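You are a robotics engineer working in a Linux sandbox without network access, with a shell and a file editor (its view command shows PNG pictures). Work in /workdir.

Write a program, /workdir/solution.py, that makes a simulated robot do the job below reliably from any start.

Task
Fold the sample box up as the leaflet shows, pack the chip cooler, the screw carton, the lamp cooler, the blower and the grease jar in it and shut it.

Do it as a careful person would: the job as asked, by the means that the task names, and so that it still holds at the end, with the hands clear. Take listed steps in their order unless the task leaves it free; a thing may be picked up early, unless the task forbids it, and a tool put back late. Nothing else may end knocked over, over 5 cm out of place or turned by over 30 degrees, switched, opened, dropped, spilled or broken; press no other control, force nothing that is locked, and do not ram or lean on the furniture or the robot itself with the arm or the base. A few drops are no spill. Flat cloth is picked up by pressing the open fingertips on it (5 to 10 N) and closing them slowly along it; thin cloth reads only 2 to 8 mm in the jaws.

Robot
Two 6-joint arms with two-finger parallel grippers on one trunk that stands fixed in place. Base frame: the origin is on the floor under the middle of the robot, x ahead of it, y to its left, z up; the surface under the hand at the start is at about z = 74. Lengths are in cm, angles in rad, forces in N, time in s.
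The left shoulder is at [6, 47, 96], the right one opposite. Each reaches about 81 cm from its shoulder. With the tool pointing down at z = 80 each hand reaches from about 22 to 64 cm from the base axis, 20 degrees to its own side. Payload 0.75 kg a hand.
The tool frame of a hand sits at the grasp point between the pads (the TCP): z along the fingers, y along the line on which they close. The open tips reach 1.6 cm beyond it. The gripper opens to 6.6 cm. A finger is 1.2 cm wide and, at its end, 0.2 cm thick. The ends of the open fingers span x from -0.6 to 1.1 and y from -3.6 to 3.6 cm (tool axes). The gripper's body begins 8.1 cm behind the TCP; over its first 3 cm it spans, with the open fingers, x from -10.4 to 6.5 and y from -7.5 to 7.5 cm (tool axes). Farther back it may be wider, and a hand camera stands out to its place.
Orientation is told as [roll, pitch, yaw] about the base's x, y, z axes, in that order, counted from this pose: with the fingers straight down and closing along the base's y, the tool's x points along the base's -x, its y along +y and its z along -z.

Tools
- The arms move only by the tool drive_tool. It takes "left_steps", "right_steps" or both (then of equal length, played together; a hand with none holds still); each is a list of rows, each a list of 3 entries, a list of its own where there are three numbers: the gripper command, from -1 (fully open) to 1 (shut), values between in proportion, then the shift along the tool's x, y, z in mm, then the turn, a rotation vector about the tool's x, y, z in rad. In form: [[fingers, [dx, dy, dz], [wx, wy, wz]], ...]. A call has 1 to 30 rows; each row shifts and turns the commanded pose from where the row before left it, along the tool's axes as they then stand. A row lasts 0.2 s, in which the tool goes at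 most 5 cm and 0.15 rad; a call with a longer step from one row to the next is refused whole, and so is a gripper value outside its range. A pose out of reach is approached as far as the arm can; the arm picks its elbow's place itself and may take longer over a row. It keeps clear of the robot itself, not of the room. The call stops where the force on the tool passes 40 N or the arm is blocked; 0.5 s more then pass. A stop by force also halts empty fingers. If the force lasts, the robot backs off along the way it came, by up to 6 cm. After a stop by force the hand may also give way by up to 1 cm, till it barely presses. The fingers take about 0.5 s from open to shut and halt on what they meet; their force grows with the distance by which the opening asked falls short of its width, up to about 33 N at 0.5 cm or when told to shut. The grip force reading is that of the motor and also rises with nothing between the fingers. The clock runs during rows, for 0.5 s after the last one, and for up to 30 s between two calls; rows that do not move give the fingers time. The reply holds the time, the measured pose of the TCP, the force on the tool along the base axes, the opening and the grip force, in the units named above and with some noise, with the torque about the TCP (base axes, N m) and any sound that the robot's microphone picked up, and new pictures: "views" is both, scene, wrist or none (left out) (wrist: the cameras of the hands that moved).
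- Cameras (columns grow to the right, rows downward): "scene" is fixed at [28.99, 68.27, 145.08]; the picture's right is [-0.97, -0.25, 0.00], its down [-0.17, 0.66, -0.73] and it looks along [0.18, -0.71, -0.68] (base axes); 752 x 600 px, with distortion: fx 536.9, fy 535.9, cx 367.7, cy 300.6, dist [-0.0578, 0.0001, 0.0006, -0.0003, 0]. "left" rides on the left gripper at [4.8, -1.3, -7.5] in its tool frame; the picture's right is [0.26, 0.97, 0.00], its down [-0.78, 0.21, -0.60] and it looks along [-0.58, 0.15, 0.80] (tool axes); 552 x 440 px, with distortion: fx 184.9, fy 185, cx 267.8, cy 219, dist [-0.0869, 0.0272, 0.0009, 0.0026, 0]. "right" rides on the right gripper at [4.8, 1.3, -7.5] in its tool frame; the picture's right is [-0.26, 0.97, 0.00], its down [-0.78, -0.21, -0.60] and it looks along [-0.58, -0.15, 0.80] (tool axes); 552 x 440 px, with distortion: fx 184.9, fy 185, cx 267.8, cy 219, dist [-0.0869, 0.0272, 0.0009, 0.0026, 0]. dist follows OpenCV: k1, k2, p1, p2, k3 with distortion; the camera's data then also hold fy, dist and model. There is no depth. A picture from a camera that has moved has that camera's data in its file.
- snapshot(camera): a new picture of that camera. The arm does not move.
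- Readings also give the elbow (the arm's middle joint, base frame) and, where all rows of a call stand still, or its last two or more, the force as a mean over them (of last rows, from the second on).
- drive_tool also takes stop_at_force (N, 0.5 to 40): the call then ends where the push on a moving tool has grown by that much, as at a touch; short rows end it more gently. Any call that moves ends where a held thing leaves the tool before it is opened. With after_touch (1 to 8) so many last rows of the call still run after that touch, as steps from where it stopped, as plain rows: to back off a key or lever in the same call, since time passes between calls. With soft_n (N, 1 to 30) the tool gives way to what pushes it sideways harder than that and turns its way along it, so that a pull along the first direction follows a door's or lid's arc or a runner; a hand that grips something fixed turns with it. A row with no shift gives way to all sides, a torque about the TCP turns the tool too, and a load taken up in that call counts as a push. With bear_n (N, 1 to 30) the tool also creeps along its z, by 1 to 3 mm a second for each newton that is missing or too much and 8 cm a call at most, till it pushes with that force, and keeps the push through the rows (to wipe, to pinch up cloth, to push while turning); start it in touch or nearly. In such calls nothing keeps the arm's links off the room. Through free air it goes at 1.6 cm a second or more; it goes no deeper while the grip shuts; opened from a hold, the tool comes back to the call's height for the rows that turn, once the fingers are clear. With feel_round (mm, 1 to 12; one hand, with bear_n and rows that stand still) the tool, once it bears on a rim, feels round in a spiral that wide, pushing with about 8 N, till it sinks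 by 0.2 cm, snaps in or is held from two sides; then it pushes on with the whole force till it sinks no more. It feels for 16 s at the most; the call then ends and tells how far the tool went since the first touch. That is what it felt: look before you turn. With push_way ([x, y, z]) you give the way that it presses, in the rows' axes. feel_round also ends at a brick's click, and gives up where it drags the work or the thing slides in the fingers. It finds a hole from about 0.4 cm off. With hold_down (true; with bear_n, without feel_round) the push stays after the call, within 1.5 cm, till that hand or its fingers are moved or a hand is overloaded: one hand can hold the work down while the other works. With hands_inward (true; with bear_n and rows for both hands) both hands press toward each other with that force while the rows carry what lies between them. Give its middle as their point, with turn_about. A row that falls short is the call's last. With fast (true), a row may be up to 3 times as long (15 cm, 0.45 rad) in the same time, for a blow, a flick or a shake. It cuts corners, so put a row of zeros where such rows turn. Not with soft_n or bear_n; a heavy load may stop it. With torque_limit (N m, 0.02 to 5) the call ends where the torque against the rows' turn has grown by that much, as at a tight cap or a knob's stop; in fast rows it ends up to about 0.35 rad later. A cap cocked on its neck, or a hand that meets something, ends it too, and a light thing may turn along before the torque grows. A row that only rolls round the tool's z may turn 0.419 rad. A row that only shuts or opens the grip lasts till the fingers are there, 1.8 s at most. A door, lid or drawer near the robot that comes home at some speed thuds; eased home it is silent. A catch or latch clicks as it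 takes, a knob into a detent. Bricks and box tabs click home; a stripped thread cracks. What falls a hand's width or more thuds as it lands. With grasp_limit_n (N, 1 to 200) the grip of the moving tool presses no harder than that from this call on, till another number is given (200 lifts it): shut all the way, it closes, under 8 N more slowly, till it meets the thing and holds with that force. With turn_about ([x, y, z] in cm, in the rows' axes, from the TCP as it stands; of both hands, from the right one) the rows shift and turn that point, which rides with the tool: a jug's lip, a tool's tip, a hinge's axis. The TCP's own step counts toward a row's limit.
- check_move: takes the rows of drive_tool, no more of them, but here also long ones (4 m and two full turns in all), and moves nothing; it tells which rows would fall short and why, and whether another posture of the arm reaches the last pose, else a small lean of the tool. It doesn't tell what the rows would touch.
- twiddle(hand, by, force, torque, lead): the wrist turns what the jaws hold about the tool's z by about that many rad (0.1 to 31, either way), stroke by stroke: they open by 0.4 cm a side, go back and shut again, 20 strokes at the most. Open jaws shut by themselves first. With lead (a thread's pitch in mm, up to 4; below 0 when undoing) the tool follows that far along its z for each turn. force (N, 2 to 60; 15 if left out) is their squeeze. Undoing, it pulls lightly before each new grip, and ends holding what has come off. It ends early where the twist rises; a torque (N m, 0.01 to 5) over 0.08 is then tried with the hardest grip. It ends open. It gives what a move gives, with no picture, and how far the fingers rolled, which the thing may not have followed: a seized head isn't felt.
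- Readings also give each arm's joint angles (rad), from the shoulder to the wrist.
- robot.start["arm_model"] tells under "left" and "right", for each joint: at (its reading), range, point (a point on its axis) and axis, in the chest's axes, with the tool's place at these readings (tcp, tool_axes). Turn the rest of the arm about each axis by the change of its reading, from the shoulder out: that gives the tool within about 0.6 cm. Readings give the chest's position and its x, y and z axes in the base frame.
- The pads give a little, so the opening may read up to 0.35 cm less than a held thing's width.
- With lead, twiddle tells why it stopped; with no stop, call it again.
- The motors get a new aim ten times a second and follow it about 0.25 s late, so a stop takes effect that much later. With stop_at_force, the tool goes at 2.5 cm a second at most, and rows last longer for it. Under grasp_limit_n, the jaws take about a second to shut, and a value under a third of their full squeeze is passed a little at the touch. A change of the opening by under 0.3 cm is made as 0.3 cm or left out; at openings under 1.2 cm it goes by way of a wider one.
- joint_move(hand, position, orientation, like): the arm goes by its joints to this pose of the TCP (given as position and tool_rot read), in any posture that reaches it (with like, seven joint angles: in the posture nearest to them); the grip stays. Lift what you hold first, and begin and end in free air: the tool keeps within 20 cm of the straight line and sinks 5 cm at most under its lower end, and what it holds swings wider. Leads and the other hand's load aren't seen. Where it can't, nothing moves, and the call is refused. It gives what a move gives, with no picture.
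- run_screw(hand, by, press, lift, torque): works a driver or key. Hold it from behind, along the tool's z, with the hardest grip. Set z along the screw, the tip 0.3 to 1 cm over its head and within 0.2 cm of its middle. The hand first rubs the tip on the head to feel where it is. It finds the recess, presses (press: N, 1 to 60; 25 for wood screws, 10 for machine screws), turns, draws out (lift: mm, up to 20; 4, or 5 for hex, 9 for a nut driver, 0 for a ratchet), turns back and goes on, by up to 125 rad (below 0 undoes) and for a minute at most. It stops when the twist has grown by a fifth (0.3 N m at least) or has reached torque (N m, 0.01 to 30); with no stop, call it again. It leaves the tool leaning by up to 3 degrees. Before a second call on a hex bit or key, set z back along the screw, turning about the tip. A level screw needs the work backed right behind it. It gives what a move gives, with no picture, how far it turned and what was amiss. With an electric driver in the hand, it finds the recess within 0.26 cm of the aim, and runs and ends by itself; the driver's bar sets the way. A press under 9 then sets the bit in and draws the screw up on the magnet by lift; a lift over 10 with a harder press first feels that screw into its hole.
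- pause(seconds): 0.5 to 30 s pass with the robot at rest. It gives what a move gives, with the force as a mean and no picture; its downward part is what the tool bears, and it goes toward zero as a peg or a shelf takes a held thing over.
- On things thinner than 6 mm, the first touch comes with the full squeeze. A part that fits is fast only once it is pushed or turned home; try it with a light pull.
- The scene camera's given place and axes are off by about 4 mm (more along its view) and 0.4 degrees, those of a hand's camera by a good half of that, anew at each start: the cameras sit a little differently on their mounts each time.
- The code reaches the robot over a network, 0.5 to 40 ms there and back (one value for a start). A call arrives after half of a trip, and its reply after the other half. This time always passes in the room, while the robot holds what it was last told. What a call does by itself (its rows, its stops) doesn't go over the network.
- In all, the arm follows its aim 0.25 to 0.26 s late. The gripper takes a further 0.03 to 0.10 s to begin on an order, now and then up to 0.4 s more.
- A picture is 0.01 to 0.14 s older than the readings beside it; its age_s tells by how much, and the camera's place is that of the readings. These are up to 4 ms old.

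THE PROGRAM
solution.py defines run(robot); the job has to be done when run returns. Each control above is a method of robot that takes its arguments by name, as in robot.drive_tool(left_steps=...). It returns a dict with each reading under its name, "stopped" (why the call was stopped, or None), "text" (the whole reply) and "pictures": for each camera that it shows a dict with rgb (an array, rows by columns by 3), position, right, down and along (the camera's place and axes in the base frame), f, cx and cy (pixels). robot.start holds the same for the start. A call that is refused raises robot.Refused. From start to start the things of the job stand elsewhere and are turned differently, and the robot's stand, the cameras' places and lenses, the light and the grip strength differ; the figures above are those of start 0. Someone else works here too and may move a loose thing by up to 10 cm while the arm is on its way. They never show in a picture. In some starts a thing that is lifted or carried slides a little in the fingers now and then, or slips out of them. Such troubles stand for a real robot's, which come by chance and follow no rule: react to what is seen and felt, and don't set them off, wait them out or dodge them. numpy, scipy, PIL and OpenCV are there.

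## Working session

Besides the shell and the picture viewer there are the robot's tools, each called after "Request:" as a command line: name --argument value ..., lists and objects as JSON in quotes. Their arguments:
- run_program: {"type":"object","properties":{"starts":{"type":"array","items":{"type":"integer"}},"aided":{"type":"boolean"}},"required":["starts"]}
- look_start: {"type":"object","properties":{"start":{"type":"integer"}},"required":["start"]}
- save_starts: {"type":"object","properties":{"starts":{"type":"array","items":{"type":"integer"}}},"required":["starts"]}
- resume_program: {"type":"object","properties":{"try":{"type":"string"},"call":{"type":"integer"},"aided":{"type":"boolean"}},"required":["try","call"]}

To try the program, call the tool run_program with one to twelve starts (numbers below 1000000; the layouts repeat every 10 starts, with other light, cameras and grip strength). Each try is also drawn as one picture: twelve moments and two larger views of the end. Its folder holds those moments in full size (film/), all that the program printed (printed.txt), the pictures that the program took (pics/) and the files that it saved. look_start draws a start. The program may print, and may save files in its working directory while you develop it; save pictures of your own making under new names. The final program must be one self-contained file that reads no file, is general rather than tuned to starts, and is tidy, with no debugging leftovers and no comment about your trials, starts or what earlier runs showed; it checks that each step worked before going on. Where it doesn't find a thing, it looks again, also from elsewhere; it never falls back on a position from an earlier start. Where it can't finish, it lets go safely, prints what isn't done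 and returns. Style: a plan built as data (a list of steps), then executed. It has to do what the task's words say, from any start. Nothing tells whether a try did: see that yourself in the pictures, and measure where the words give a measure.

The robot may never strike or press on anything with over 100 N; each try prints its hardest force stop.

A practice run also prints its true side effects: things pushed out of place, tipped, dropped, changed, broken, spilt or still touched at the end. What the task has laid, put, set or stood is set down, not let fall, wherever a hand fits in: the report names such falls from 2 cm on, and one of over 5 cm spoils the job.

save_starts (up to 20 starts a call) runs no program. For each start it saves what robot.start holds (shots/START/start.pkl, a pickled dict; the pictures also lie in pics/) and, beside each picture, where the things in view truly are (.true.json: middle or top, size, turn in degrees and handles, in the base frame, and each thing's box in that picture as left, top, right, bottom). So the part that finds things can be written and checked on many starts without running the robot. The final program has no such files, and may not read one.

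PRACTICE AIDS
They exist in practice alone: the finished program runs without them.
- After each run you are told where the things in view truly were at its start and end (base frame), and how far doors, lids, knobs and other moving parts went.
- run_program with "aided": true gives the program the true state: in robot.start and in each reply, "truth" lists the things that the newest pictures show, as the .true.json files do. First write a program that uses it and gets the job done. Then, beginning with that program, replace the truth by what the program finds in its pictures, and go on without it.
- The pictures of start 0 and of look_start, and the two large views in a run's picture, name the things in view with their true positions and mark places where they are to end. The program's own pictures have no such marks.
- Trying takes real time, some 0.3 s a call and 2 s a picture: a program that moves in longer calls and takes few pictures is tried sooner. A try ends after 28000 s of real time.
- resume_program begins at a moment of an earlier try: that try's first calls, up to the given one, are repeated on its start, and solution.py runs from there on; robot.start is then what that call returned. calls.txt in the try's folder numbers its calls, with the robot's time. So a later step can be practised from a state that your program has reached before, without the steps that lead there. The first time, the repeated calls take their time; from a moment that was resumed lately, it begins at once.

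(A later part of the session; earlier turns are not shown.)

```bash
cd /workdir/dev; cat fold.py walls.py
```

```text
def under_blank(tip, near, hold, lean):
    """The station at which the near edge of a blank, tipped about its far crease, lies this far up the outer finger's pad."""
    edge = ry(-rad(tip)) @ ([2 * HX, 0, 0] + ry(-rad(near)) @ [WALL, 0, -FLOOR])
    return *(edge - ry(-rad(lean)) @ [0, 0, hold])[::2] - [2 * HX, 0], lean, OPEN


def pinch_side(tip, lean):
    """The station at which the jaws pinch the near side of a tipped blank."""
    return *(ry(-rad(tip)) @ [2 * HX, 0, 0] + ry(-rad(lean)) @ [0, 0, 2.7])[::2] - [2 * HX, 0], lean, 0


class Folder(Holder):
    """Gets the two sides off the table and folds them up."""

    def pin_far(s, tip, work):
        """The right hand pins the far side by its crease, clear of the blank as it will be tipped."""
        arm, flat = s.right, ['far', 'far_front', 'far_back']
        things = np.vstack([s.things(NAMES), xf(s.tipped(np.eye(4), tip), skin(s.box.frames(), flat))])
        spot = xf(s.box.pose, [HX + 1.4, -7.0, FLOOR])
        s.press(arm, s.press_pose(arm, [tip_pose(R, spot) for R in s.slants(arm, spot, (20, 30, 37, 44), (-15, 0, 15, 30, 45, 60), 30)], work, things))

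    def edge_path(s, at, flip):
        """Poses in which the outer finger comes down by the near edge, takes it up, gets under it, and the jaws pinch the side."""
        near = s.box['near'] * (s.box['near'] > 6)
        least = WALL * math.sin(rad(near))
        stations = [under_blank(tip, near, max(least, hold), lean) for tip, hold, lean in
                    ((0, 0, -8), (5, 0.1, -17), (11, 0.3, -20), (14, 1.3, -22), (23, 2.6, -42))]
        stations = [(WALL + 0.8, -FLOOR, -8, OPEN)] + stations + [pinch_side(24, -42), pinch_side(12, -28), pinch_side(0, -15)]
        return [astride(crease(s.box.frames(), 'near', at), *station, flip, 1) for station in stations]

    def take_blank(s, places):
        """Pins the flat blank and tips it up by its near edge, which takes little force, till the left hand can pinch the side."""
        arm, pinned = s.left, None

        def later(T):
            return [s.moved_with_box(P, place) for P, place in zip((s.tipped(s.bent('near', T, -50), 58), s.bent('near', T, 69)), places)]

        def cost(stance):
            path = s.edge_path(*stance)
            return 4 * effort(arm, path[:2] + path[3::2] + later(path[-1]), s.things(NAMES)) + (stance[0] / 8) ** 2
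        for attempt in range(8):
            if s.box['near'] > 30:
                s.unhold(s.right)
                s.park(s.right)
                s.take_wall(arm, ['near'], lambda handle, T: 4 * effort(arm, later(T)), depth=2.7)
                return
            stance = min(((at, flip) for at in ((0, 3, 6), (-2, 1.5, 4.5))[(attempt + s.setbacks) % 2] for flip in FLIPS), key=cost)
            note('stance', stance, round(cost(stance), 1))
            s.go(arm, raised(s.edge_path(*stance)[0], 7), width=OPEN, rest=1)
            if pinned is None or np.linalg.norm(s.box.state[:2] - pinned) > 0.6:
                s.unhold(s.right)
                s.pin_far(26, s.edge_path(*stance)[::2])
                pinned = s.box.state[:2].copy()
            s.look(arm, slid=0.5)
            path, arm.finger = s.edge_path(*stance), stance[1]
            inward, down = s.box.pose[:3, 0] * (1 if s.box['near'] < 6 else 0.2), np.array([0, 0, -1.0])
            s.rig.move({arm: raised(path[0], 1.0)}, free=True)
            s.rig.move({arm: path[0]}, speed=0.4, push={arm: 9 * down})
            s.rig.move({arm: path[1]}, speed=0.3, push={arm: 8.5 * inward + 7 * down})
            s.rig.move({arm: path[1]}, push={arm: 8.5 * inward})
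            s.rig.move({arm: path[2:4]}, speed=0.6)
            where(s, arm, 'lifted')
            s.rig.move({arm: path[4], s.right: s.right.aim}, speed=0.3, push={arm: 9 * inward, s.right: 24 * down - 5 * inward}, rest=1)
            where(s, arm, 'wedged')
            s.rig.move({arm: path[5], s.right: s.right.aim}, speed=0.8, push={arm: [0, 0, 0], s.right: 20 * down})
            where(s, arm, 'scooped')
            s.rig.move({arm: [blend(*path[5:7], t) for t in (0, 0, 0.3, 0.6, 1, 1)]}, width=np.linspace(5.5, 0, 6), grasp_limit_n=200, rest=2)
            where(s, arm, 'pinch')
            arm.finger = 0
            if 0.08 < arm.gap < 0.45:
                s.unhold(s.right)
                s.rig.move({arm: path[7:]}, speed=1.5, rest=1)
                s.box.expect('near', 73, 5)
                s.box.expect('far', 10, 8)
                s.look(s.right)
                return
            s.rig.move({arm: backed(arm.aim, 4)}, width=OPEN)
            s.go(arm, raised(path[0], 9), rest=1)
            s.box.expect('near', 15, 20)
            s.look(arm)
        raise Failed('the flat box could not be lifted off the table')

    def crease_far(s, place, then):
        """Tips the blank by its pinched near side while the far one is pinned, so that the far side stays off the table."""
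        arm = s.left
        if s.box['far'] > 20:
            return
        s.take_blank((place, then))
        s.drag(arm, place)

        def tip(T, *stations):
            return [s.tipped(s.bent('near', T, -bend), angle) for angle, bend in stations]
        for attempt in range(3):
            T, most = arm.aim, 58 + 4 * attempt
            s.pin_far(most, [T] + tip(T, (30, 35), (most, 50)))
            s.rig.move({arm: tip(T, *[(a, min(50, 1.1 * a)) for a in np.linspace(0, most, 7)[1:]])}, speed=1.6, push={arm: [0, 0, -1.5]}, rest=2)
            s.rig.dwell(6)
            where(s, arm, 'tipped')
            s.rig.move({arm: tip(T, (45, 48), (33, 36))}, speed=2, push={arm: [0, 0, 0]})
            s.unhold(s.right)
            s.rig.move({arm: tip(T, (22, 24), (11, 12), (0, 0))}, speed=2, rest=1)
            s.box.expect('far', 32, 12)
            s.look(s.right)
            if s.box['far'] > 17:
                s.park(s.right)
                return
        raise Failed('the far side could not be creased')

    def turn_side(s, name, place, then=None):
        """Pinches a raised side and bends it far over, so that it springs back to nearly upright."""
        arm = s.left

        def swing(T, last):
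            R = crease(s.box.frames(), name, 0)[:3, :3].T @ T[:3, 2]
            return [s.bent(name, T, a) for a in np.linspace(0, last - 90 - math.degrees(math.atan2(R[0], -R[2])), 7)]
        for attempt in range(3):
            if arm.width and s.box[name] > 79:
                return
            if arm.width:
                s.carry(place, [2.5, 3, 6])
                s.take_wall(arm, [name], lambda handle, T: 3 * effort(arm, swing(T, 144)[::3]), depth=2.7)
            else:
                s.drag(arm, place)
                s.look(slid=1.0)
            path = swing(arm.aim, 144 + 2 * attempt)
            s.rig.move({arm: path}, speed=1.5)
            s.rig.dwell(14)
            where(s, arm, 'over')
            s.rig.move({arm: path[-2:0:-1]}, speed=2)
            if then:
                s.drag(arm, then)
            s.leave_wall(arm)
            s.box.expect(name, 82, 8)
            s.look(arm)
        raise Failed(f'the {name} side does not stay up')

    def far_stroke(s, at, flip):
        """Poses and openings in which the inner fingertip pins the floor while the outer pad takes the far side up and over."""
        gap = gap_for(WALL, max(0.0, s.box['far']), -0.7, -3)
        stations = [(-0.9, -3, OPEN), (-0.7, -3, gap)] + [(-0.5, -3, share * gap) for share in (0.85, 0.6, 0.3)] + [(-0.35, 0, 0.5), (-0.35, 30, 0.5)]
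        return [astride(crease(s.box.frames(), 'far', at), u, 0.1, p, g, flip) for u, p, g in stations], [g for u, p, g in stations]

    def lift_far(s, rest, place):
        """Raises the creased far side until it stands high enough to be pinched."""
        arm = s.left
        for stroke in range(5):
            if s.box['far'] > rest:
                return
            s.carry(place, [4, 4, 8])
            things = s.things(['far', 'far_front', 'far_back'])

            def cost(stance):
                poses = s.far_stroke(*stance)[0][::3]
                return 2 * effort(arm, poses, things) + 0.01 * stance[0] ** 2 + 0.03 * abs(arm.joints(poses[0], None)[0][5] - arm.q[5])
            stance = min(((at, flip) for at in np.linspace(-6, 6, 7) for flip in FLIPS), key=cost)
            s.go(arm, raised(s.far_stroke(*stance)[0][0], 8), width=OPEN, rest=1)
            s.look(arm)
            (path, gaps), arm.finger, H = s.far_stroke(*stance), -stance[1], crease(s.box.frames(), 'far', stance[0])
            s.rig.move({arm: raised(path[0], 1.0)}, free=True)
            s.rig.move({arm: path[0]}, speed=0.4)
            s.rig.move({arm: path[:1] * 2}, push={arm: [0, 0, -18]})
            s.rig.move({arm: path[1]}, width=gaps[1], speed=0.3, grasp_limit_n=200)
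            tell(s, arm, H, stance[1], 'pinned')
            s.rig.move({arm: path[2:4]}, width=gaps[2:4], speed=0.2)
            tell(s, arm, H, stance[1], 'half')
            s.rig.move({arm: path[4:6]}, width=[gaps[4], 0], speed=0.3, rest=1)
            tell(s, arm, H, stance[1], 'shut')
            s.rig.move({arm: path[6]}, speed=1.2, push={arm: [0, 0, -5]}, rest=1)
            tell(s, arm, H, stance[1], 'over')
            s.rig.move({arm: raised(path[3], 0.5)}, width=4, push={arm: [0, 0, 0]})
            arm.finger = 0
            s.rig.move({arm: raised(path[1], 8)}, width=OPEN, rest=1)
            s.box.expect('far', 50, 18)
            s.look(arm, slid=1.5)
        raise Failed('the far side could not be raised')
def on_inner(front, curl, d, off=0.0):
    """Where a point lies across the front crease: d along the inner wall and off its outer face."""
    rim = np.interp(curl, [0, 26, 123, 180], [0, 12, 14, 75])
    a = np.radians([front, front + rim, front + curl, front + curl - 90])
    return np.array([np.cos(a), np.sin(a)]) @ [WALL, 0.67, d, off]


def pinch_inner(front, curl):
    return *on_inner(front, curl, 2.9), front + curl - 90, 0


def squeeze_inner(front, curl, lean):
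    """The station at which one fingertip bears on the inner wall and the other on the front wall."""
    u, w = on_inner(front, curl, 3.4, CARD / 2)
    a = rad(front)
    return u, w, lean, min(5.5, (CARD / 2 - u * math.sin(a) + w * math.cos(a)) / math.sin(a - rad(lean)))


class Builder(Folder):
    """The folds for which one hand holds the box down while the other works."""

    def ear_poses(s, name, way, finger, stations):
        """Poses with a fingertip on an ear's outer face, for stations of side angle, ear angle, height and opening."""
        (flip, lean, tilt), (sx, sy), poses = way, np.sign(OUTLINES[IX[name]][0]), []
        for side, angle, height, gap in stations:
            along, inward = rz(rad(angle))[:2, :2] @ [4.2 + 0.3 * finger, -0.4]
            H = crease(s.box.frames(), PANELS[name][0], sy * (8.33 + along))
            poses.append(astride(H, *(ry(-rad(side)) @ [height, 0, inward])[::2], lean, gap, flip, finger, -sx * sy * tilt))
        return poses

    def ear_push(s, name, way):
        """The outer pad takes an ear round, low down, so that the side it hangs on doesn't give way instead."""
        return s.ear_poses(name, way, 1, [(78, angle, 1.7, 5.4) for angle in np.linspace(-32, 118, 7)])

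    def ear_squeeze(s, name, way, last=168):
        """Poses and openings in which the inner finger takes an ear on round, and the jaws squeeze it toward its side."""
        side, upright = s.box[PANELS[name][0]], 87 + way[1]
        stations = [(side, angle, 2.8, gap) for angle, gap in ((25, 5), (50, 6), (75, OPEN), (100, OPEN), (120, 5.6), (145, 3.8))]
        stations += [(side + t * (upright - side), 145 + t * (last - 145), 2.8, 3.8 + t * (0.5 + 4 * math.sin(rad(last)) - 3.8)) for t in (0.5, 1)]
        return s.ear_poses(name, way, -1, stations), [station[3] for station in stations]

    def fold_ears(s, end, rest):
        """Turns in the two ears at one end of the box."""
        arm, ways = s.right if end == 'front' else s.left, {}
        names = [name for name in ('far_' + end, 'near_' + end) if s.box[name] < rest - 7]
        if not names:
            return

        def work(name, way):
            return s.ear_push(name, way)[::3] + s.ear_squeeze(name, way)[0][::7]
        for name in names:
            def cost(way):
                poses = work(name, way)
                return 3 * effort(arm, poses, s.things([name])) + (way[1] / 4) ** 2 + 0.1 * abs(arm.joints(poses[0], None)[0][5] - arm.q[5])
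            ways[name] = min(((flip, lean, tilt) for flip in FLIPS for lean in (-5, 0, 4, 8) for tilt in (30, 37, 44)), key=cost)
            note('ear', name, ways[name], round(cost(ways[name]), 1))
        s.hold(s.other(arm), 5.0 if end == 'front' else -5.0, [T for name in names for T in work(name, ways[name])])
        for name in names:
            for attempt in range(4):
                if s.box[name] < 55:
                    path = s.ear_push(name, ways[name])
                    s.go(arm, raised(path[0], 7), width=5.4)
                    s.rig.move({arm: path}, speed=1.3, grasp_limit_n=200)
                    where(s, arm, name)
                    s.rig.move({arm: [path[-2], raised(path[-2], 6)]}, speed=2.5)
                    s.box.expect(name, 60, 30)
                path, gaps = s.ear_squeeze(name, ways[name], 168 + 3 * attempt)
                s.go(arm, raised(path[0], 6), width=gaps[0])
                s.rig.move({arm: path[:-3]}, width=gaps[:-3], speed=1.5, grasp_limit_n=200)
                where(s, arm, 'round')
                s.rig.move({arm: path[-3:]}, width=gaps[-3:], speed=0.5, rest=2)
                where(s, arm, 'squeezed')
                s.rig.move({arm: path[-3:1:-1] + [raised(path[2], 7)]}, width=gaps[-3:1:-1] + [OPEN], speed=2.0, rest=1)
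                s.box.expect(name, 60, 30)
                s.box.expect(PANELS[name][0], 72, 6)
                s.look(arm, slid=0.5)
                if s.box[name] > rest - 7:
                    break
            else:
                raise Failed(f'the {name} ear does not stay in')
        s.unhold(s.other(arm))

    def set_upright(s, name):
        """Pinches a side upright once more, so that it stays as steep as its crease allows."""
        s.take_wall(s.left, [name])
        s.leave_wall(s.left)
        s.look(s.left)

    def front_path(s, at, flip, stations, finger):
        H = crease(s.box.frames(), 'front', at)
        return [astride(H, *station, flip, finger) for station in stations]

    def front_stance(s, spots, stations, finger):
        things = s.things(['front', 'rim', 'inner'])

        def cost(option):
            path = s.front_path(*option, stations, finger)
            return 3 * effort(s.right, path, things) + 0.02 * option[0] ** 2
        best = min([(at, flip) for at in spots for flip in FLIPS], key=cost)
        note('front', best, round(cost(best), 1))
        return best

    def scoop_front(s):
        """Tips the box by its near side so that a finger gets under the front flap, and pinches the flap."""
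        arm = s.right
        scoop = [(13.5, 0.9, -45, 6), (9.3, 0.9, -45, 6), (*on_inner(20, 25, 2.9, CARD / 2), -45, 6)]
        stance = s.front_stance((-5, -3), scoop + [pinch_inner(5, 60), pinch_inner(5, 98)], 1)
        for attempt in range(4):
            s.go(arm, raised(s.front_path(*stance, scoop[:1], 1)[0], 5), width=6)
            _, T = s.take_wall(s.left, ['near'])
            s.rig.move({s.left: s.tipped(T, 13 + 2 * attempt)}, speed=1.2)
            s.rig.move({arm: s.front_path(*stance, scoop[:2], 1)}, speed=1.2, rest=1, views='scene')
            where(s, arm, 'under')
            s.rig.move({arm: s.front_path(*stance, scoop[2:], 1), s.left: T}, speed=1.0)
            s.rig.move({arm: s.front_path(*stance, [pinch_inner(20, 25)] * 4, 1)}, width=np.linspace(4.5, 0, 4), grasp_limit_n=200, rest=1, views='scene')
            where(s, arm, 'pinched')
            s.leave_wall(s.left)
            if arm.gap > 0.08:
                for name, angle in (('front', 20), ('rim', 12), ('inner', 12)):
                    s.box.expect(name, angle, 8)
                return stance
            s.rig.move({arm: backed(arm.aim, 6)}, width=6)
            s.look(arm, s.left)
        raise Failed('the front flap could not be lifted off the table')

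    def raise_front(s, place):
        """Creases the rim and the front wall by the pinched flap, and lets it back to where it stays."""
        if s.box['front'] > 20 and s.box['rim'] + s.box['inner'] > 35:
            return
        arm, stance = s.right, s.scoop_front()
        path = [pinch_inner(*a) for a in ((20, 25), (8, 60), (5, 80), (5, 98), (15, 70), (35, 58), (54, 50), (32, 55))]
        s.box.state[:3] = place
        s.rig.move({arm: s.front_path(*stance, path[:4], 1)}, speed=1.5)
        s.rig.dwell(6)
        where(s, arm, 'curled')
        s.rig.move({arm: s.front_path(*stance, path[4:5], 1)}, speed=1.5)
        s.hold(s.left, 4.0, s.front_path(*stance, path[4:7], 1))
        stance = xf(inv(s.box.pose) @ arm.aim, TIP)[0], stance[1]
        s.rig.move({arm: s.front_path(*stance, path[5:7], 1)}, speed=1.2)
        s.rig.dwell(8)
        where(s, arm, 'upright')
        s.rig.move({arm: s.front_path(*stance, path[7:], 1)}, speed=1.6)
        s.rig.move({arm: arm.aim}, width=3, rest=1)
        s.rig.move({arm: backed(arm.aim, 5)}, rest=1)
        for name, angle in (('front', 30), ('rim', 5), ('inner', 40)):
            s.box.expect(name, angle, 10)
        s.look(arm, slid=0.5)

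    def squeeze(s, arm, gap):
        """Shuts the jaws again and again, since they halt on card that then gives, till they are down to this opening."""
        for attempt in range(8):
            s.rig.move({arm: arm.aim}, width=0, grasp_limit_n=200, rest=2)
            where(s, arm, 'shut')
            if arm.gap < gap:
                return True
        return False

    def roll_front(s):
        """Rolls the inner wall over the ears as the front wall rises, and squeezes it till its tabs click home."""
        arm = s.right
        rise = [(*on_inner(f, c, d, off), -50, g) for f, c, d, off, g in ((s.box['front'], 45, 1.3, 1.2, 0), (s.box['front'], 45, 1.3, 0.2, 0), (50, 48, 1.2, 0.2, 0), (70, 50, 1.4, 0.2, 3), (84, 54, 2.4, 0.2, 4.4))]
        rise += [squeeze_inner(*a) for a in ((88, 60, -52), (89, 78, -46), (90, 92, -38))]
        down = [squeeze_inner(*a) for a in ((90, 115, -26), (90, 135, -16), (90, 155, -8), (90, 178, 0))]
        stance = 4.0, -1
        if not s.left.push.any():
            s.hold(s.left, 4.0, s.front_path(*stance, rise[::2], -1))
        s.go(arm, backed(s.front_path(*stance, rise[:1], -1)[0], 5), width=0, rest=1)
        s.rig.move({arm: s.front_path(*stance, rise[:-2], -1)}, width=[g[3] for g in rise[:-2]], speed=1.0, grasp_limit_n=200)
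        s.rig.move({arm: s.front_path(*stance, rise[-2:], -1)}, width=[g[3] for g in rise[-2:]], speed=1.0, push={arm: [0, 0, -6]})
        where(s, arm, 'level')
        for name, angle in (('front', 90), ('rim', 9), ('inner', 80), ('near_front', 92), ('far_front', 92)):
            s.box.expect(name, angle, 4)
        poses = s.front_path(*stance, down, -1)
        s.unhold(s.left)
        s.take_wall(s.left, ['far'])
        s.leave_wall(s.left)
        s.take_wall(s.left, ['near'], lambda handle, T: crowding(s.left, T, arm, poses[-1:]))
        s.rig.move({arm: poses}, width=[g[3] for g in down], speed=1.0, rest=1)
        s.rig.move({arm: arm.aim}, push={arm: [0, 0, 0]})
        s.squeeze(arm, 1.0)
        s.leave_wall(s.left)
        for name, angle in (('rim', 55), ('inner', 122), ('near', 88), ('far', 88)):
            s.box.expect(name, angle, 4)

    def rim_press(s, pinch):
        """The easiest pose in which the left fingertips press on the rim beside the right hand's pinch, and its cost."""
        poses = [s.box.pose @ tip_pose(frame(lean(0, slant), [flip, 0, 0]), [x, 0.5 - HY, WALL + 0.5])
                 for x in (-8, -6.5) for slant in (4, 12, 20, 28) for flip in FLIPS]
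        costs = [strain(s.left, P) + crowding(s.left, P, s.right, [pinch]) for P in [s.left.pressing(T, 13 * (T[:3, 2] + [0, 0, -1])) for T in poses]]
        return poses[np.argmin(costs)], min(costs)

    def seat_front(s, place):
        """Presses the rim down, beside the light pinch that keeps the inner wall in, till both tabs click."""
        left, right = s.left, s.right
        s.drag(right, place)
        s.rig.relax(right)
        (T, cost), clicks = s.rim_press(right.aim), s.rig.clicks
        note('press', round(cost, 1), np.round(T[:3, 2], 2))
        way = unit(T[:3, 2] + [0, 0, -2])
        for attempt in range(4):
            s.go(left, raised(T, 5), width=0, rest=1)
            s.look(left, slid=0.5)
            T = moved(s.rim_press(right.aim)[0], s.box.pose[:3, 1] * (0, -0.2, 0.2, 0)[attempt])
            s.rig.move({left: raised(T, 1.5)})
            s.squeeze(right, 0.93)
            s.rig.move({right: right.aim}, grasp_limit_n=6, push={right: [0, 0, -4]})
            where(s, right, 'light')
            s.rig.move({left: raised(T, 0.3)}, speed=0.7)
            s.rig.move({left: [T] * 3}, push={left: 14 * way}, rest=1)
            where(s, left, 'on')
            if left.now[2, 3] > T[2, 3] - 0.5:
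                s.rig.move({left: [T] * 4}, push={left: (28 + attempt) * way}, rest=3)
                where(s, left, 'pressed')
                s.rig.dwell(7)
                where(s, left, 'dwelt')
            s.rig.move({left: raised(T, 4), right: right.aim}, push={left: [0, 0, 0], right: [0, 0, 0]})
            if s.rig.clicks >= clicks + 2:
                break
        s.leave_wall(right)
        if s.rig.clicks < clicks + 2:
            raise Failed('the tabs of the front wall did not click')
        for name, angle in (('front', 89.5), ('rim', 80), ('inner', 99.5), ('near', 89), ('far', 89), ('near_front', 89.6), ('far_front', 89.6)):
            s.box.expect(name, angle, 0)
        s.look(left, right, slid=0.5)

    def lock_front(s, place):
        s.roll_front()
        s.seat_front(place)
```

```bash
cd /workdir/dev; cat lid.py pack.py shut.py plan.py
```

```text
# flap: (where along its crease it is worked, how far out and how slanting it is pinched, how far it is turned)
LID_FLAPS = {'near_wing': (25.8, 2.8, 0.2, 120), 'far_wing': (25.8, 2.8, 0.2, 120), 'tuck': (0.0, 1.9, 0.0, 108)}


class Lidder(Builder):
    """The work on the lid, for which the right hand holds the box."""

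    def lid_scoop(s, flip):
        """Tool poses in which the lower fingertip goes under the lid's end and takes it up."""
        stations = [(28.5, 0.9, -45), (23, 0.9, -45)] + [(r * math.cos(rad(a)), r * math.sin(rad(a)), 0.37 * a - 50) for a, r in
                                                          ((12, 23), (28, 23), (44, 23), (60, 23), (78, 23), (92, 21.5), (104, 19.5), (116, 19))]
        return [astride(crease(s.box.frames(), 'back', -2), *station, 6, flip, 1) for station in stations]

    def raise_lid(s, place):
        """Tips the box by its near side so that a finger gets under the lid, and bends the back wall upright."""
        left, right = s.left, s.right
        if s.box['back'] + s.box['lid'] > 33:
            return s.move_box(place)
        s.park(left, width=6)
        swept = skin(s.box.frames(back=90, lid=45), ['base', 'near', 'near_front', 'front', 'rim', 'inner'])
        s.take_wall(right, ['near'], lambda handle, T: 2 * effort(right, [T, s.moved_with_box(T, place)]) + short_of(body_gap(T, right.side, swept), 4))
        s.drag(right, place)
        grip = right.aim
        flip = min(FLIPS, key=lambda f: effort(left, s.lid_scoop(f)))
        note('lid', flip, round(effort(left, s.lid_scoop(flip)), 1))
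        for attempt in range(3):
            s.go(left, backed(s.lid_scoop(flip)[0], 6), width=6, rest=1)
            s.look(left, slid=0.5)
            path = s.lid_scoop(flip)
            s.rig.move({right: s.tipped(grip, 13 + 2 * attempt), left: path[0]}, speed=1.0, push={right: [0, 0, 0]}, rest=1)
            s.rig.move({left: path[1]}, speed=1.2, views='scene')
            where(s, left, 'under')
            s.rig.move({left: path[2], right: grip}, speed=1.2)
            s.rig.move({right: grip}, push={right: [0, 0, -10]})
            s.rig.move({left: path[3:]}, speed=2.0, rest=2)
            where(s, left, 'up')
            s.rig.move({left: path[-2:4:-1] + [backed(path[5], 7)]}, speed=2.5, rest=1)
            s.box.expect('back', 30, 6)
            s.box.expect('lid', 10, 15)
            s.box.expect('tuck', 0, 4)
            s.look(left, slid=0.5)
            if s.box['back'] + s.box['lid'] > 33:
                s.leave_wall(right)
                return
        raise Failed('the lid could not be raised')

    def flap_frame(s, name, flip, **angles):
        """A lid flap's crease, and in it the tool's axes when it points down the lid with the jaws across it."""
        F = s.box.frames(**angles)
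        H = crease(F, name, LID_FLAPS[name][0])
        return H, frame(-H[:3, :3].T @ F[IX['lid'], :3, 1], [0, 0, flip])

    def flap_turn(s, name, flip):
        """Tool poses in which the pinched flap is turned up; for the tuck the lid sinks meanwhile, which spares the wrist."""
        (at, radius, slant, last), path = LID_FLAPS[name], []
        for share in np.linspace(0, 1, 6):
            sink = share * (s.box['back'] + s.box['lid'] - 27) * (name == 'tuck')
            (H, R), turn = s.flap_frame(name, flip, lid=s.box['lid'] - sink), ry(-rad(s.box[name] + share * (last - s.box[name])))
            path.append(H @ tip_pose(turn @ frame(R[:, 2] - [slant, 0, 0], R[:, 1]), turn[:, 0] * radius))
        return path

    def wing_squeeze(s, name, flip):
        """Tool poses and openings in which one finger takes a raised wing on round and the other backs the lid."""
        (H, R), path, gaps = s.flap_frame(name, flip), [], []
        for angle, off, slack, roll in ((s.box[name], 1.8, 1.4, 48), (s.box[name], 0.4, 1.4, 48), (82, 0.2, 1.1, 46), (96, 0.2, 0.5, 42),
                                        (106, 0.2, 0.2, 37), (124, 0.2, 0.15, 28), (145, 0.2, 0.15, 17), (160, 0.2, 0.1, 10)):
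            front, (inward, _, across) = ry(-rad(angle))[:, 0] * 3.3 + [off, 0, 0.15 * (angle > 120)], (ry(rad(roll)) * [-1, 1, 1]).T
            gaps.append(min(OPEN, (front[2] + slack) / across[2]))
            path.append(H @ tip_pose(frame(R[:, 2] + 0.2 * inward, across * flip), front - across * gaps[-1] / 2 - 0.6 * inward))
        return path, gaps

    def fold_flap(s, name, rest):
        """Bends a wing or the tuck flat against the lid, so that it springs back to a right angle."""
        arm = s.left
        for attempt in range(6):
            if s.box[name] > rest:
                return
            if not s.right.push.any():
                s.hold(s.right, 3.0, [T for n in LID_FLAPS for T in s.flap_turn(n, 1)[::5]])
            turn = s.box[name] < 42

            def poses(flip):
                return s.flap_turn(name, flip) if turn else s.wing_squeeze(name, flip)[0]
            flip = min(FLIPS, key=lambda f: effort(arm, poses(f)) + 0.05 * abs(arm.joints(poses(f)[0], None)[0][5] - arm.q[5]))
            note('flap', name, turn, flip, round(effort(arm, poses(flip)), 1))
            s.go(arm, backed(poses(flip)[0], 10 if name != 'tuck' else 5), width=5, rest=1)
            s.look(arm, slid=0.5)
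            if turn:
                path = poses(flip)
                s.rig.move({arm: path[0]}, speed=1.5)
                s.rig.move({arm: path[:1] * 4}, width=np.linspace(3.6, 0, 4), grasp_limit_n=200, rest=1)
                where(s, arm, 'pinched')
                s.rig.move({arm: path[1:]}, speed=1.5)
                s.rig.dwell(8)
                where(s, arm, 'turned')
                s.rig.move({arm: path[-2:2:-1]}, speed=2)
                s.rig.move({arm: path[3]}, width=2.0, rest=1)
                s.box.expect(name, 0.55 * LID_FLAPS[name][3], 15)
            else:
                path, gaps = s.wing_squeeze(name, flip)
                s.rig.move({arm: path[0]}, width=gaps[0])
                s.rig.move({arm: path[1:3]}, width=gaps[1:3], speed=1.2, push={arm: -1.5 * s.flap_frame(name, flip)[0][:3, 0]})
                where(s, arm, 'square')
                s.rig.move({arm: path[3:6]}, width=gaps[3:6], speed=0.8)
                where(s, arm, 'half')
                s.rig.move({arm: path[6:]}, width=gaps[6:], speed=0.7, push={arm: [0, 0, 0]})
                s.rig.move({arm: path[-1]}, width=gaps[-1] - 0.3 * max(0, attempt - 1), rest=1)
                s.rig.dwell(6)
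                where(s, arm, 'squeezed')
                s.rig.move({arm: path[-2:1:-1] + [path[0]]}, width=gaps[-2:1:-1] + gaps[:1], speed=1.5)
                s.box.expect(name, 88, 20)
            s.rig.move({arm: backed(arm.aim, 10 if name != 'tuck' else 5)}, speed=2.5, rest=1)
            s.box.expect('back', s.box['back'], 8)
            s.box.expect('lid', s.box['lid'], 5)
            s.box.expect('tuck', s.box['tuck'], max(5, s.box.doubt[3 + IX['tuck']]))
            s.look(arm, slid=0.5)
        raise Failed(f'the {name} does not stay bent')
SLOTS = {'chip cooler': (-5.0, -2.6), 'screw carton': (-5.0, 3.9), 'lamp cooler': (5.3, -2.9), 'blower': (5.3, 3.9), 'grease jar': (0.3, 0.4)}
HOLD_LOW, HOLD_HIGH = np.array([-8.2, -5.7]), np.array([8.2, 6.8])
PAD, CARRY = np.array([0.38, 0.0, 0.9]), 7.5


def grips(name, tilt):
    """The ways of holding a thing with the hand at this tilt, as tool poses in the thing's frame."""
    return [tip_pose(frame(lean(a + 90, tilt), lean(a, 90)), [0, 0, 1.2], PAD) for across in GOODS[name].across for a in (across, across + 180)]


def width_in(name, G):
    return np.ptp(GOODS[name].foot @ G[:2, 1])


class Packer(Lidder):
    """Puts the things into the open box with the right hand."""

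    def jutting(s, name, place):
        """How far a thing at this place reaches beyond the part of the floor that the lid's flaps leave free."""
        P = xf(inv(s.box.pose), good_points(name, place))[:, :2]
        return max((HOLD_LOW - P).max(), (P - HOLD_HIGH).max())

    def is_packed(s, name):
        return name in s.goods and s.jutting(name, s.goods[name]) < 0.7

    def free_places(s, name):
        """The places in the box, turned every way, that lie nearest a thing's slot and leave room round it."""
        others = s.things([n for n in NAMES if n != 'front'] + [name])
        spots = sorted(np.mgrid[-6:6.1:1.5, -3.5:4.6:1].reshape(2, -1).T, key=lambda p: np.linalg.norm(p - SLOTS[name]))
        for spot in [SLOTS[name]] + spots:
            places = [np.r_[xf(s.box.pose, [*spot, FLOOR]), s.box.state[2] + yaw] for yaw in range(0, 360, 15)]
            places = [p for p in places if s.jutting(name, p) < 0.25 and cdist(good_points(name, p)[:, :2], others[:, :2]).min() > 0.7]
            if places:
                return places
        raise Failed(f'there is no room for the {name}')

    def choose_grip(s, name, goals):
        """How to hold a thing and at which of the goals to set it down."""
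        arm, start, things = s.right, good_pose(s.goods[name]), s.things(['base', name])

        def cost(T, opening):
            near = things[np.linalg.norm(things - T[:3, 3], axis=1) < 22]
            near = np.vstack([near, things[:1]])
            return strain(arm, T, near) + strain(arm, raised(T, CARRY)) + short_of(finger_gap(T, opening, near), 0.9, 0.3)
        options = []
        for tilt in (-36, -27, -18, -9, 0, 9, 18, 27, 36):
            for taking, G in sorted(((cost(start @ G, min(OPEN, width_in(name, G) + 2)), G) for G in grips(name, tilt)), key=lambda o: o[0])[:3]:
                roll = arm.joints(start @ G, None)[0][5]
                for goal in goals:
                    T = good_pose(goal) @ G
                    turn = abs(arm.joints(T, None)[0][5] - roll)
                    options.append((taking + cost(T, width_in(name, G) + 0.9) + (tilt / 40) ** 2 + 0.1 * turn ** 2 + 50 * (turn > 2.2), G, goal, tilt, taking))
        best = min(options, key=lambda o: o[0])
        note('grip', name, round(best[0], 1), 'take', round(best[4], 1), 'tilt', best[3], 'across', round(math.degrees(math.atan2(best[1][1, 1], best[1][0, 1]))), np.round(best[2], 1))
        return best[1:3]

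    def pick(s, name, G):
        """Takes a thing up, looking on the way down that it still lies where it was; returns whether it is held."""
        arm, width, first = s.right, width_in(name, G), s.goods[name]
        for aside in ([0, 0, 0], [-4, 0, 2], [0, 4, 2], [0, -4, 2]):
            s.go(arm, moved(backed(good_pose(first) @ G, 7), aside), width=min(OPEN, width + 2), rest=1, grasp_limit_n=200)
            if s.sight_goods(s.view('right'), [name]):
                break
        else:
            del s.goods[name]
            return False
        for height in (3.8, 0):
            if np.any(np.abs(s.goods[name] - first) > [1.2, 1.2, 1, 15]):
                note('moved', s.goods.get(name), first)
                return False
            T = good_pose(s.goods[name]) @ G
            s.rig.move({arm: backed(T, height)}, speed=1.2, rest=1)
            if height:
                s.sight_goods(s.view('right'), [name])
        where(s, arm, 'at')
        if arm.now[2, 3] < T[2, 3] + 0.7:
            s.rig.move({arm: T}, width=0, grasp_limit_n=GOODS[name].force, rest=1)
            where(s, arm, f'gripped {width:.1f}')
            if abs(arm.gap - width + 0.15) < 0.6:
                return True
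            s.rig.move({arm: T}, width=min(OPEN, width + 2), grasp_limit_n=200, rest=2)
        s.rig.move({arm: backed(T, 7)})
        return False

    def put(s, name, G, goal):
        """Carries the held thing over the wall and sets it down; where it slips out, it is left to be found again."""
        arm, T, width = s.right, good_pose(goal) @ G, s.right.gap
        del s.goods[name]
        for poses, speed in (([raised(arm.aim, CARRY)], 1.5), ([raised(T, CARRY)], 2.0), ([raised(T, 1.0)], 1.2), ([raised(T, -0.1)], 0.4)):
            r = s.rig.move({arm: poses}, speed=speed, rest=1, laden=True)
            where(s, arm, 'carry')
            if r['stopped'] or arm.gap < width - 1:
                break
        s.rig.move({arm: arm.aim}, width=min(OPEN, width + 1.1), grasp_limit_n=200, rest=2)
        s.rig.move({arm: raised(arm.aim, max(0, T[2, 3] + CARRY - arm.aim[2, 3]))}, speed=1.5)

    def pack(s, name):
        """Packs one thing, and sees that it lies well inside the box."""
        if s.right.push.any():
            s.unhold(s.right)
            s.park(s.left)
        for attempt in range(8):
            s.search(name)
            if s.is_packed(name):
                return
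            s.look(slid=1.0)
            G, goal = s.choose_grip(name, s.free_places(name))
            if s.pick(name, G):
                s.put(name, G, goal)
        raise Failed(f'the {name} is not in the box')

    def check_packed(s):
        """Looks into the box once more, and packs whatever isn't seen there."""
        s.hover(s.right, xf(s.box.pose, [-3, -7, 0])[:2], TABLE + 15)
        s.goods = {}
        s.sight_goods(s.view('right'))
        for name in GOODS:
            s.pack(name)
LID_HELD = (89, 65, 4.5, 54, 5.3)


class Closer(Packer):
    """Shuts the box: the left hand brings the lid over and backs it, the right steers the tuck in."""

    def across_box(s, arm, tips, pitch, toward):
        """Poses with the open fingertips side by side across the box at these points, pointing along it (y = toward)."""
        ways = [[s.box.pose @ tip_pose(frame(lean(90 * toward, 90 - pitch), [flip, 0, 0]), p) for p in tips] for flip in FLIPS]
        return min(ways, key=lambda poses: effort(arm, poses))

    def lid_push(s, flip, back, lid, d, pitch, gap, off=0.0):
        """The pose in which the upper fingertip touches the lid's back d from its crease, or, below zero, the back wall."""
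        R = s.box.pose[:3, :3] @ frame(lean(-90, 90 - pitch), [0, 0, flip])
        spot = xf(s.box.frames(back=back, lid=lid)[IX['lid' if d > 0 else 'back']], [0, HY + WALL + d, -0.25 - off])
        return tip_pose(R, spot, TIP + [0, flip * gap / 2, 0])

    def guide_lid(s, flip, stations, speed=1.5):
        s.rig.move({s.left: [s.lid_push(flip, *station) for station in stations]}, width=[station[4] for station in stations], speed=speed, rest=2)
        where(s, s.left, 'lid')

    def tuck_push(s, flip, lid, angle, off):
        """The pose and opening in which one fingertip is on the tuck's face and the other on the lid's."""
        H, roll = crease(s.box.frames(lid=lid), 'tuck', 0), rad(28)
        front = ry(-rad(angle)) @ [2.8, 0, -0.2 - off]
        gap = max(3.5, (front[2] + 0.25 + off) / math.cos(roll))
        return H @ tip_pose(ry(roll) @ frame([-1, 0, 0], [0, 0, flip]), front, TIP + [0, flip * gap / 2, 0]), gap

    def lower_lid(s):
        """Raises the back wall and brings the lid down till the wings are in, with the left jaws astride its crease."""
        left, right = s.left, s.right
        stop = s.across_box(right, [[0, -HY - 3, 5], [0, -HY - 0.7, 2.5]], 45, 1)
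        back, lid = s.box['back'], s.box['lid']
        if back + lid < 60:
            rise = [(back, lid, 22, 25, 2.5, 2.5), (back, lid, 15, 25, 2.5, 2.5), (back + 15, lid, 14, 28, 2.5), (65, lid, 12, 32, 3), (89, lid + 5, 11, 38, 3)]
        else:
            rise = [(back, lid, 3, 36, 0, 4), (back, lid, 2.5, 36, 0), (62, lid + 5, 2, 35, 0), (62, lid, 0.1, 34, 0), (64, lid, -0.8, 34, 0),
                    (91, lid, -0.8, 36, 0), (91, lid + 5, 0.8, 38, 0)]
        sink = [(89, lid + 5, 4.5, 40, 4), (89, max(40, lid + 5), 4.5, 46, 6.1), (89, 65, 4.5, 54, 6.1), LID_HELD]
        flip = min(FLIPS, key=lambda f: effort(left, [s.lid_push(f, *station) for station in rise + sink]))
        note('lower', flip, round(effort(left, [s.lid_push(flip, *station) for station in rise + sink]), 1), round(effort(right, stop), 1))
        s.go(right, stop[0], width=OPEN)
        s.rig.move({right: stop[1]})
        s.go(left, s.lid_push(flip, *rise[0]), width=rise[0][4], margin=1, grasp_limit_n=200)
        for stations in (rise[1:], sink[:1], sink[1:3], sink[3:]):
            s.guide_lid(flip, stations)
        s.rig.move({right: backed(stop[0], 5)})
        for name in ('near_back', 'far_back', 'near_wing', 'far_wing'):
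            s.box.expect(name, 90, 0)
        return flip

    def expect_lid(s, tuck, doubt):
        s.box.expect('back', 88, 3)
        s.box.expect('lid', 63, 6)
        s.box.expect('tuck', tuck, doubt)

    def bend_tuck(s, flip):
        """Bends the tuck past a right angle, and returns whether it is seen to be so."""
        right, lid, tuck = s.right, s.box['lid'], s.box['tuck']
        path, gaps = zip(*[s.tuck_push(flip, lid, *station) for station in ((tuck, 1.0), (tuck, 0), (max(tuck, 75), 0), (92, 0), (108, 0))])
        s.rig.move({right: list(path[:2])}, width=gaps[:2], speed=1.5, grasp_limit_n=200)
        for T, gap in zip(path[2:], gaps[2:]):
            s.rig.move({right: T}, width=gap, speed=0.7, push={right: right.push + 0.65 * s.box.pose[:3, 1]}, rest=1)
            s.rig.insist(right, 6)
            where(s, right, f'bent {np.round(right.push,1)}')
        s.expect_lid(100, 25)
        s.look(right, slid=0.5)
        return s.box['tuck'] > 88

    def press_home(s, flip, lid_flip):
        """Steers the bent tuck in behind the front wall and presses the lid down; returns whether it went all the way."""
        left, right = s.left, s.right
        s.rig.move({right: s.tuck_push(flip, 168 - s.box['back'], 108, 0)[0], left: s.lid_push(lid_flip, 89, 78, 4.5, 58, 5.3)}, speed=0.7, rest=2)
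        where(s, right, 'entered')
        s.rig.move({right: backed(right.aim, 6), left: s.lid_push(lid_flip, 89, 88, 4.5, 62, 5.3)}, push={right: [0, 0, 0]}, speed=1.5, rest=2)
        where(s, left, 'down')
        s.box.expect('lid', 88, 4)
        s.box.expect('tuck', 90, 4)
        above, on = s.across_box(right, [[0, -6, WALL + h] for h in (5, 0.5)], 65, 1)
        s.go(right, above, width=OPEN)
        s.rig.move({right: on}, speed=1.0)
        s.rig.move({right: [on] * 2}, push={right: [0, 0, -8]}, rest=2)
        s.rig.dwell(10)
        home = right.now[2, 3] < on[2, 3] + 0.1
        where(s, right, 'pressed')
        s.rig.move({right: above}, push={right: [0, 0, 0]})
        return home

    def tuck_in(s, lid_flip):
        """Gets the tuck in, starting again from the half-shut lid as long as it misses."""
        left, right = s.left, s.right
        s.expect_lid(55, 20)
        flip = min(FLIPS, key=lambda f: effort(right, [s.tuck_push(f, lid, 90, 0)[0] for lid in (65, 78)]))
        note('tuck', flip, round(effort(right, [s.tuck_push(flip, lid, 90, 0)[0] for lid in (65, 78)]), 1))
        for attempt in range(5):
            s.go(right, backed(s.tuck_push(flip, s.box['lid'], s.box['tuck'], 0)[0], 6), width=4, rest=1)
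            s.look(right, left, slid=0.5)
            if s.bend_tuck(flip) and s.press_home(flip, lid_flip):
                return
            s.rig.move({right: backed(right.aim, 7)}, push={right: [0, 0, 0]})
            s.guide_lid(lid_flip, [LID_HELD])
            s.expect_lid(55, 20)
        raise Failed('the tuck does not go in')

    def shut(s):
        """Shuts the lid, and sees that it stays shut when the hands have gone."""
        for attempt in range(3):
            if s.box['back'] > 82 and s.box['back'] + s.box['lid'] > 174:
                return
            s.tuck_in(s.lower_lid())
            s.let_go()
            s.inspect(['back', 'lid', 'tuck'])
        raise Failed('the lid does not stay shut')
class Job(Closer):
    def carry_out(s, step):
        """Does a step; after a setback it lets go, looks the box over and tries again. Returns why it gave up, if it did."""
        for s.setbacks in range(4):
            try:
                if s.setbacks and s.scene is not None:
                    s.inspect(step.panels)
                step.action(s, *step.args)
                return None
            except (Failed, s.rig.robot.Refused) as trouble:
                note('SETBACK', trouble)
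                reason = str(trouble)
                s.let_go()
        return reason


# Places of the box (x, y, yaw) at which the hands reach the work in question well.
CREASE, NEAR, FAR = (41, 9, -22), (44, 21, 4), (39, 21, 2)
ENDS, FRONT, SEAT, LID = (40, 10, 0), (39, 4, -5), (42, 1, -15), (41, -1, 0)
SIDES, FRONT_PANELS, LID_PANELS = ('near', 'far'), ('front', 'rim', 'inner'), ('back', 'lid')

# A step: what it is for, what does it, with what, and the panels that a setback in it may leave anywhere.
Step = namedtuple('Step', 'purpose action args panels', defaults=((), ()))
PLAN = [
    Step('find the flat box', Job.survey),
    Step('find the things', Job.find_goods),
    Step('get the sides off the table', Job.crease_far, (CREASE, NEAR), SIDES),
    Step('fold up the near side', Job.turn_side, ('near', NEAR, FAR), SIDES),
    Step('raise the far side', Job.lift_far, (44, FAR), SIDES),
    Step('fold up the far side', Job.turn_side, ('far', FAR), SIDES),
    Step('move the box between the hands', Job.move_box, (ENDS,), SIDES),
    Step('fold in the front ears', Job.fold_ears, ('front', 88), ('near_front', 'far_front')),
    Step('fold in the back ears', Job.fold_ears, ('back', 88), ('near_back', 'far_back')),
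    Step('set the far side upright', Job.set_upright, ('far',), SIDES),
    Step('raise the front wall', Job.raise_front, (FRONT,), FRONT_PANELS),
    Step('roll the front wall over and lock it', Job.lock_front, (SEAT,), FRONT_PANELS),
    Step('raise the lid', Job.raise_lid, (LID,), LID_PANELS),
    Step('fold in the near wing', Job.fold_flap, ('near_wing', 85), LID_PANELS + ('near_wing',)),
    Step('fold in the far wing', Job.fold_flap, ('far_wing', 85), LID_PANELS + ('far_wing',)),
    Step('bend the tuck', Job.fold_flap, ('tuck', 45), LID_PANELS + ('tuck',)),
    *[Step('pack the ' + name, Job.pack, (name,)) for name in GOODS],
    Step('check that all five things are in', Job.check_packed),
    Step('shut the box', Job.shut, (), LID_PANELS + ('tuck',)),
]
```

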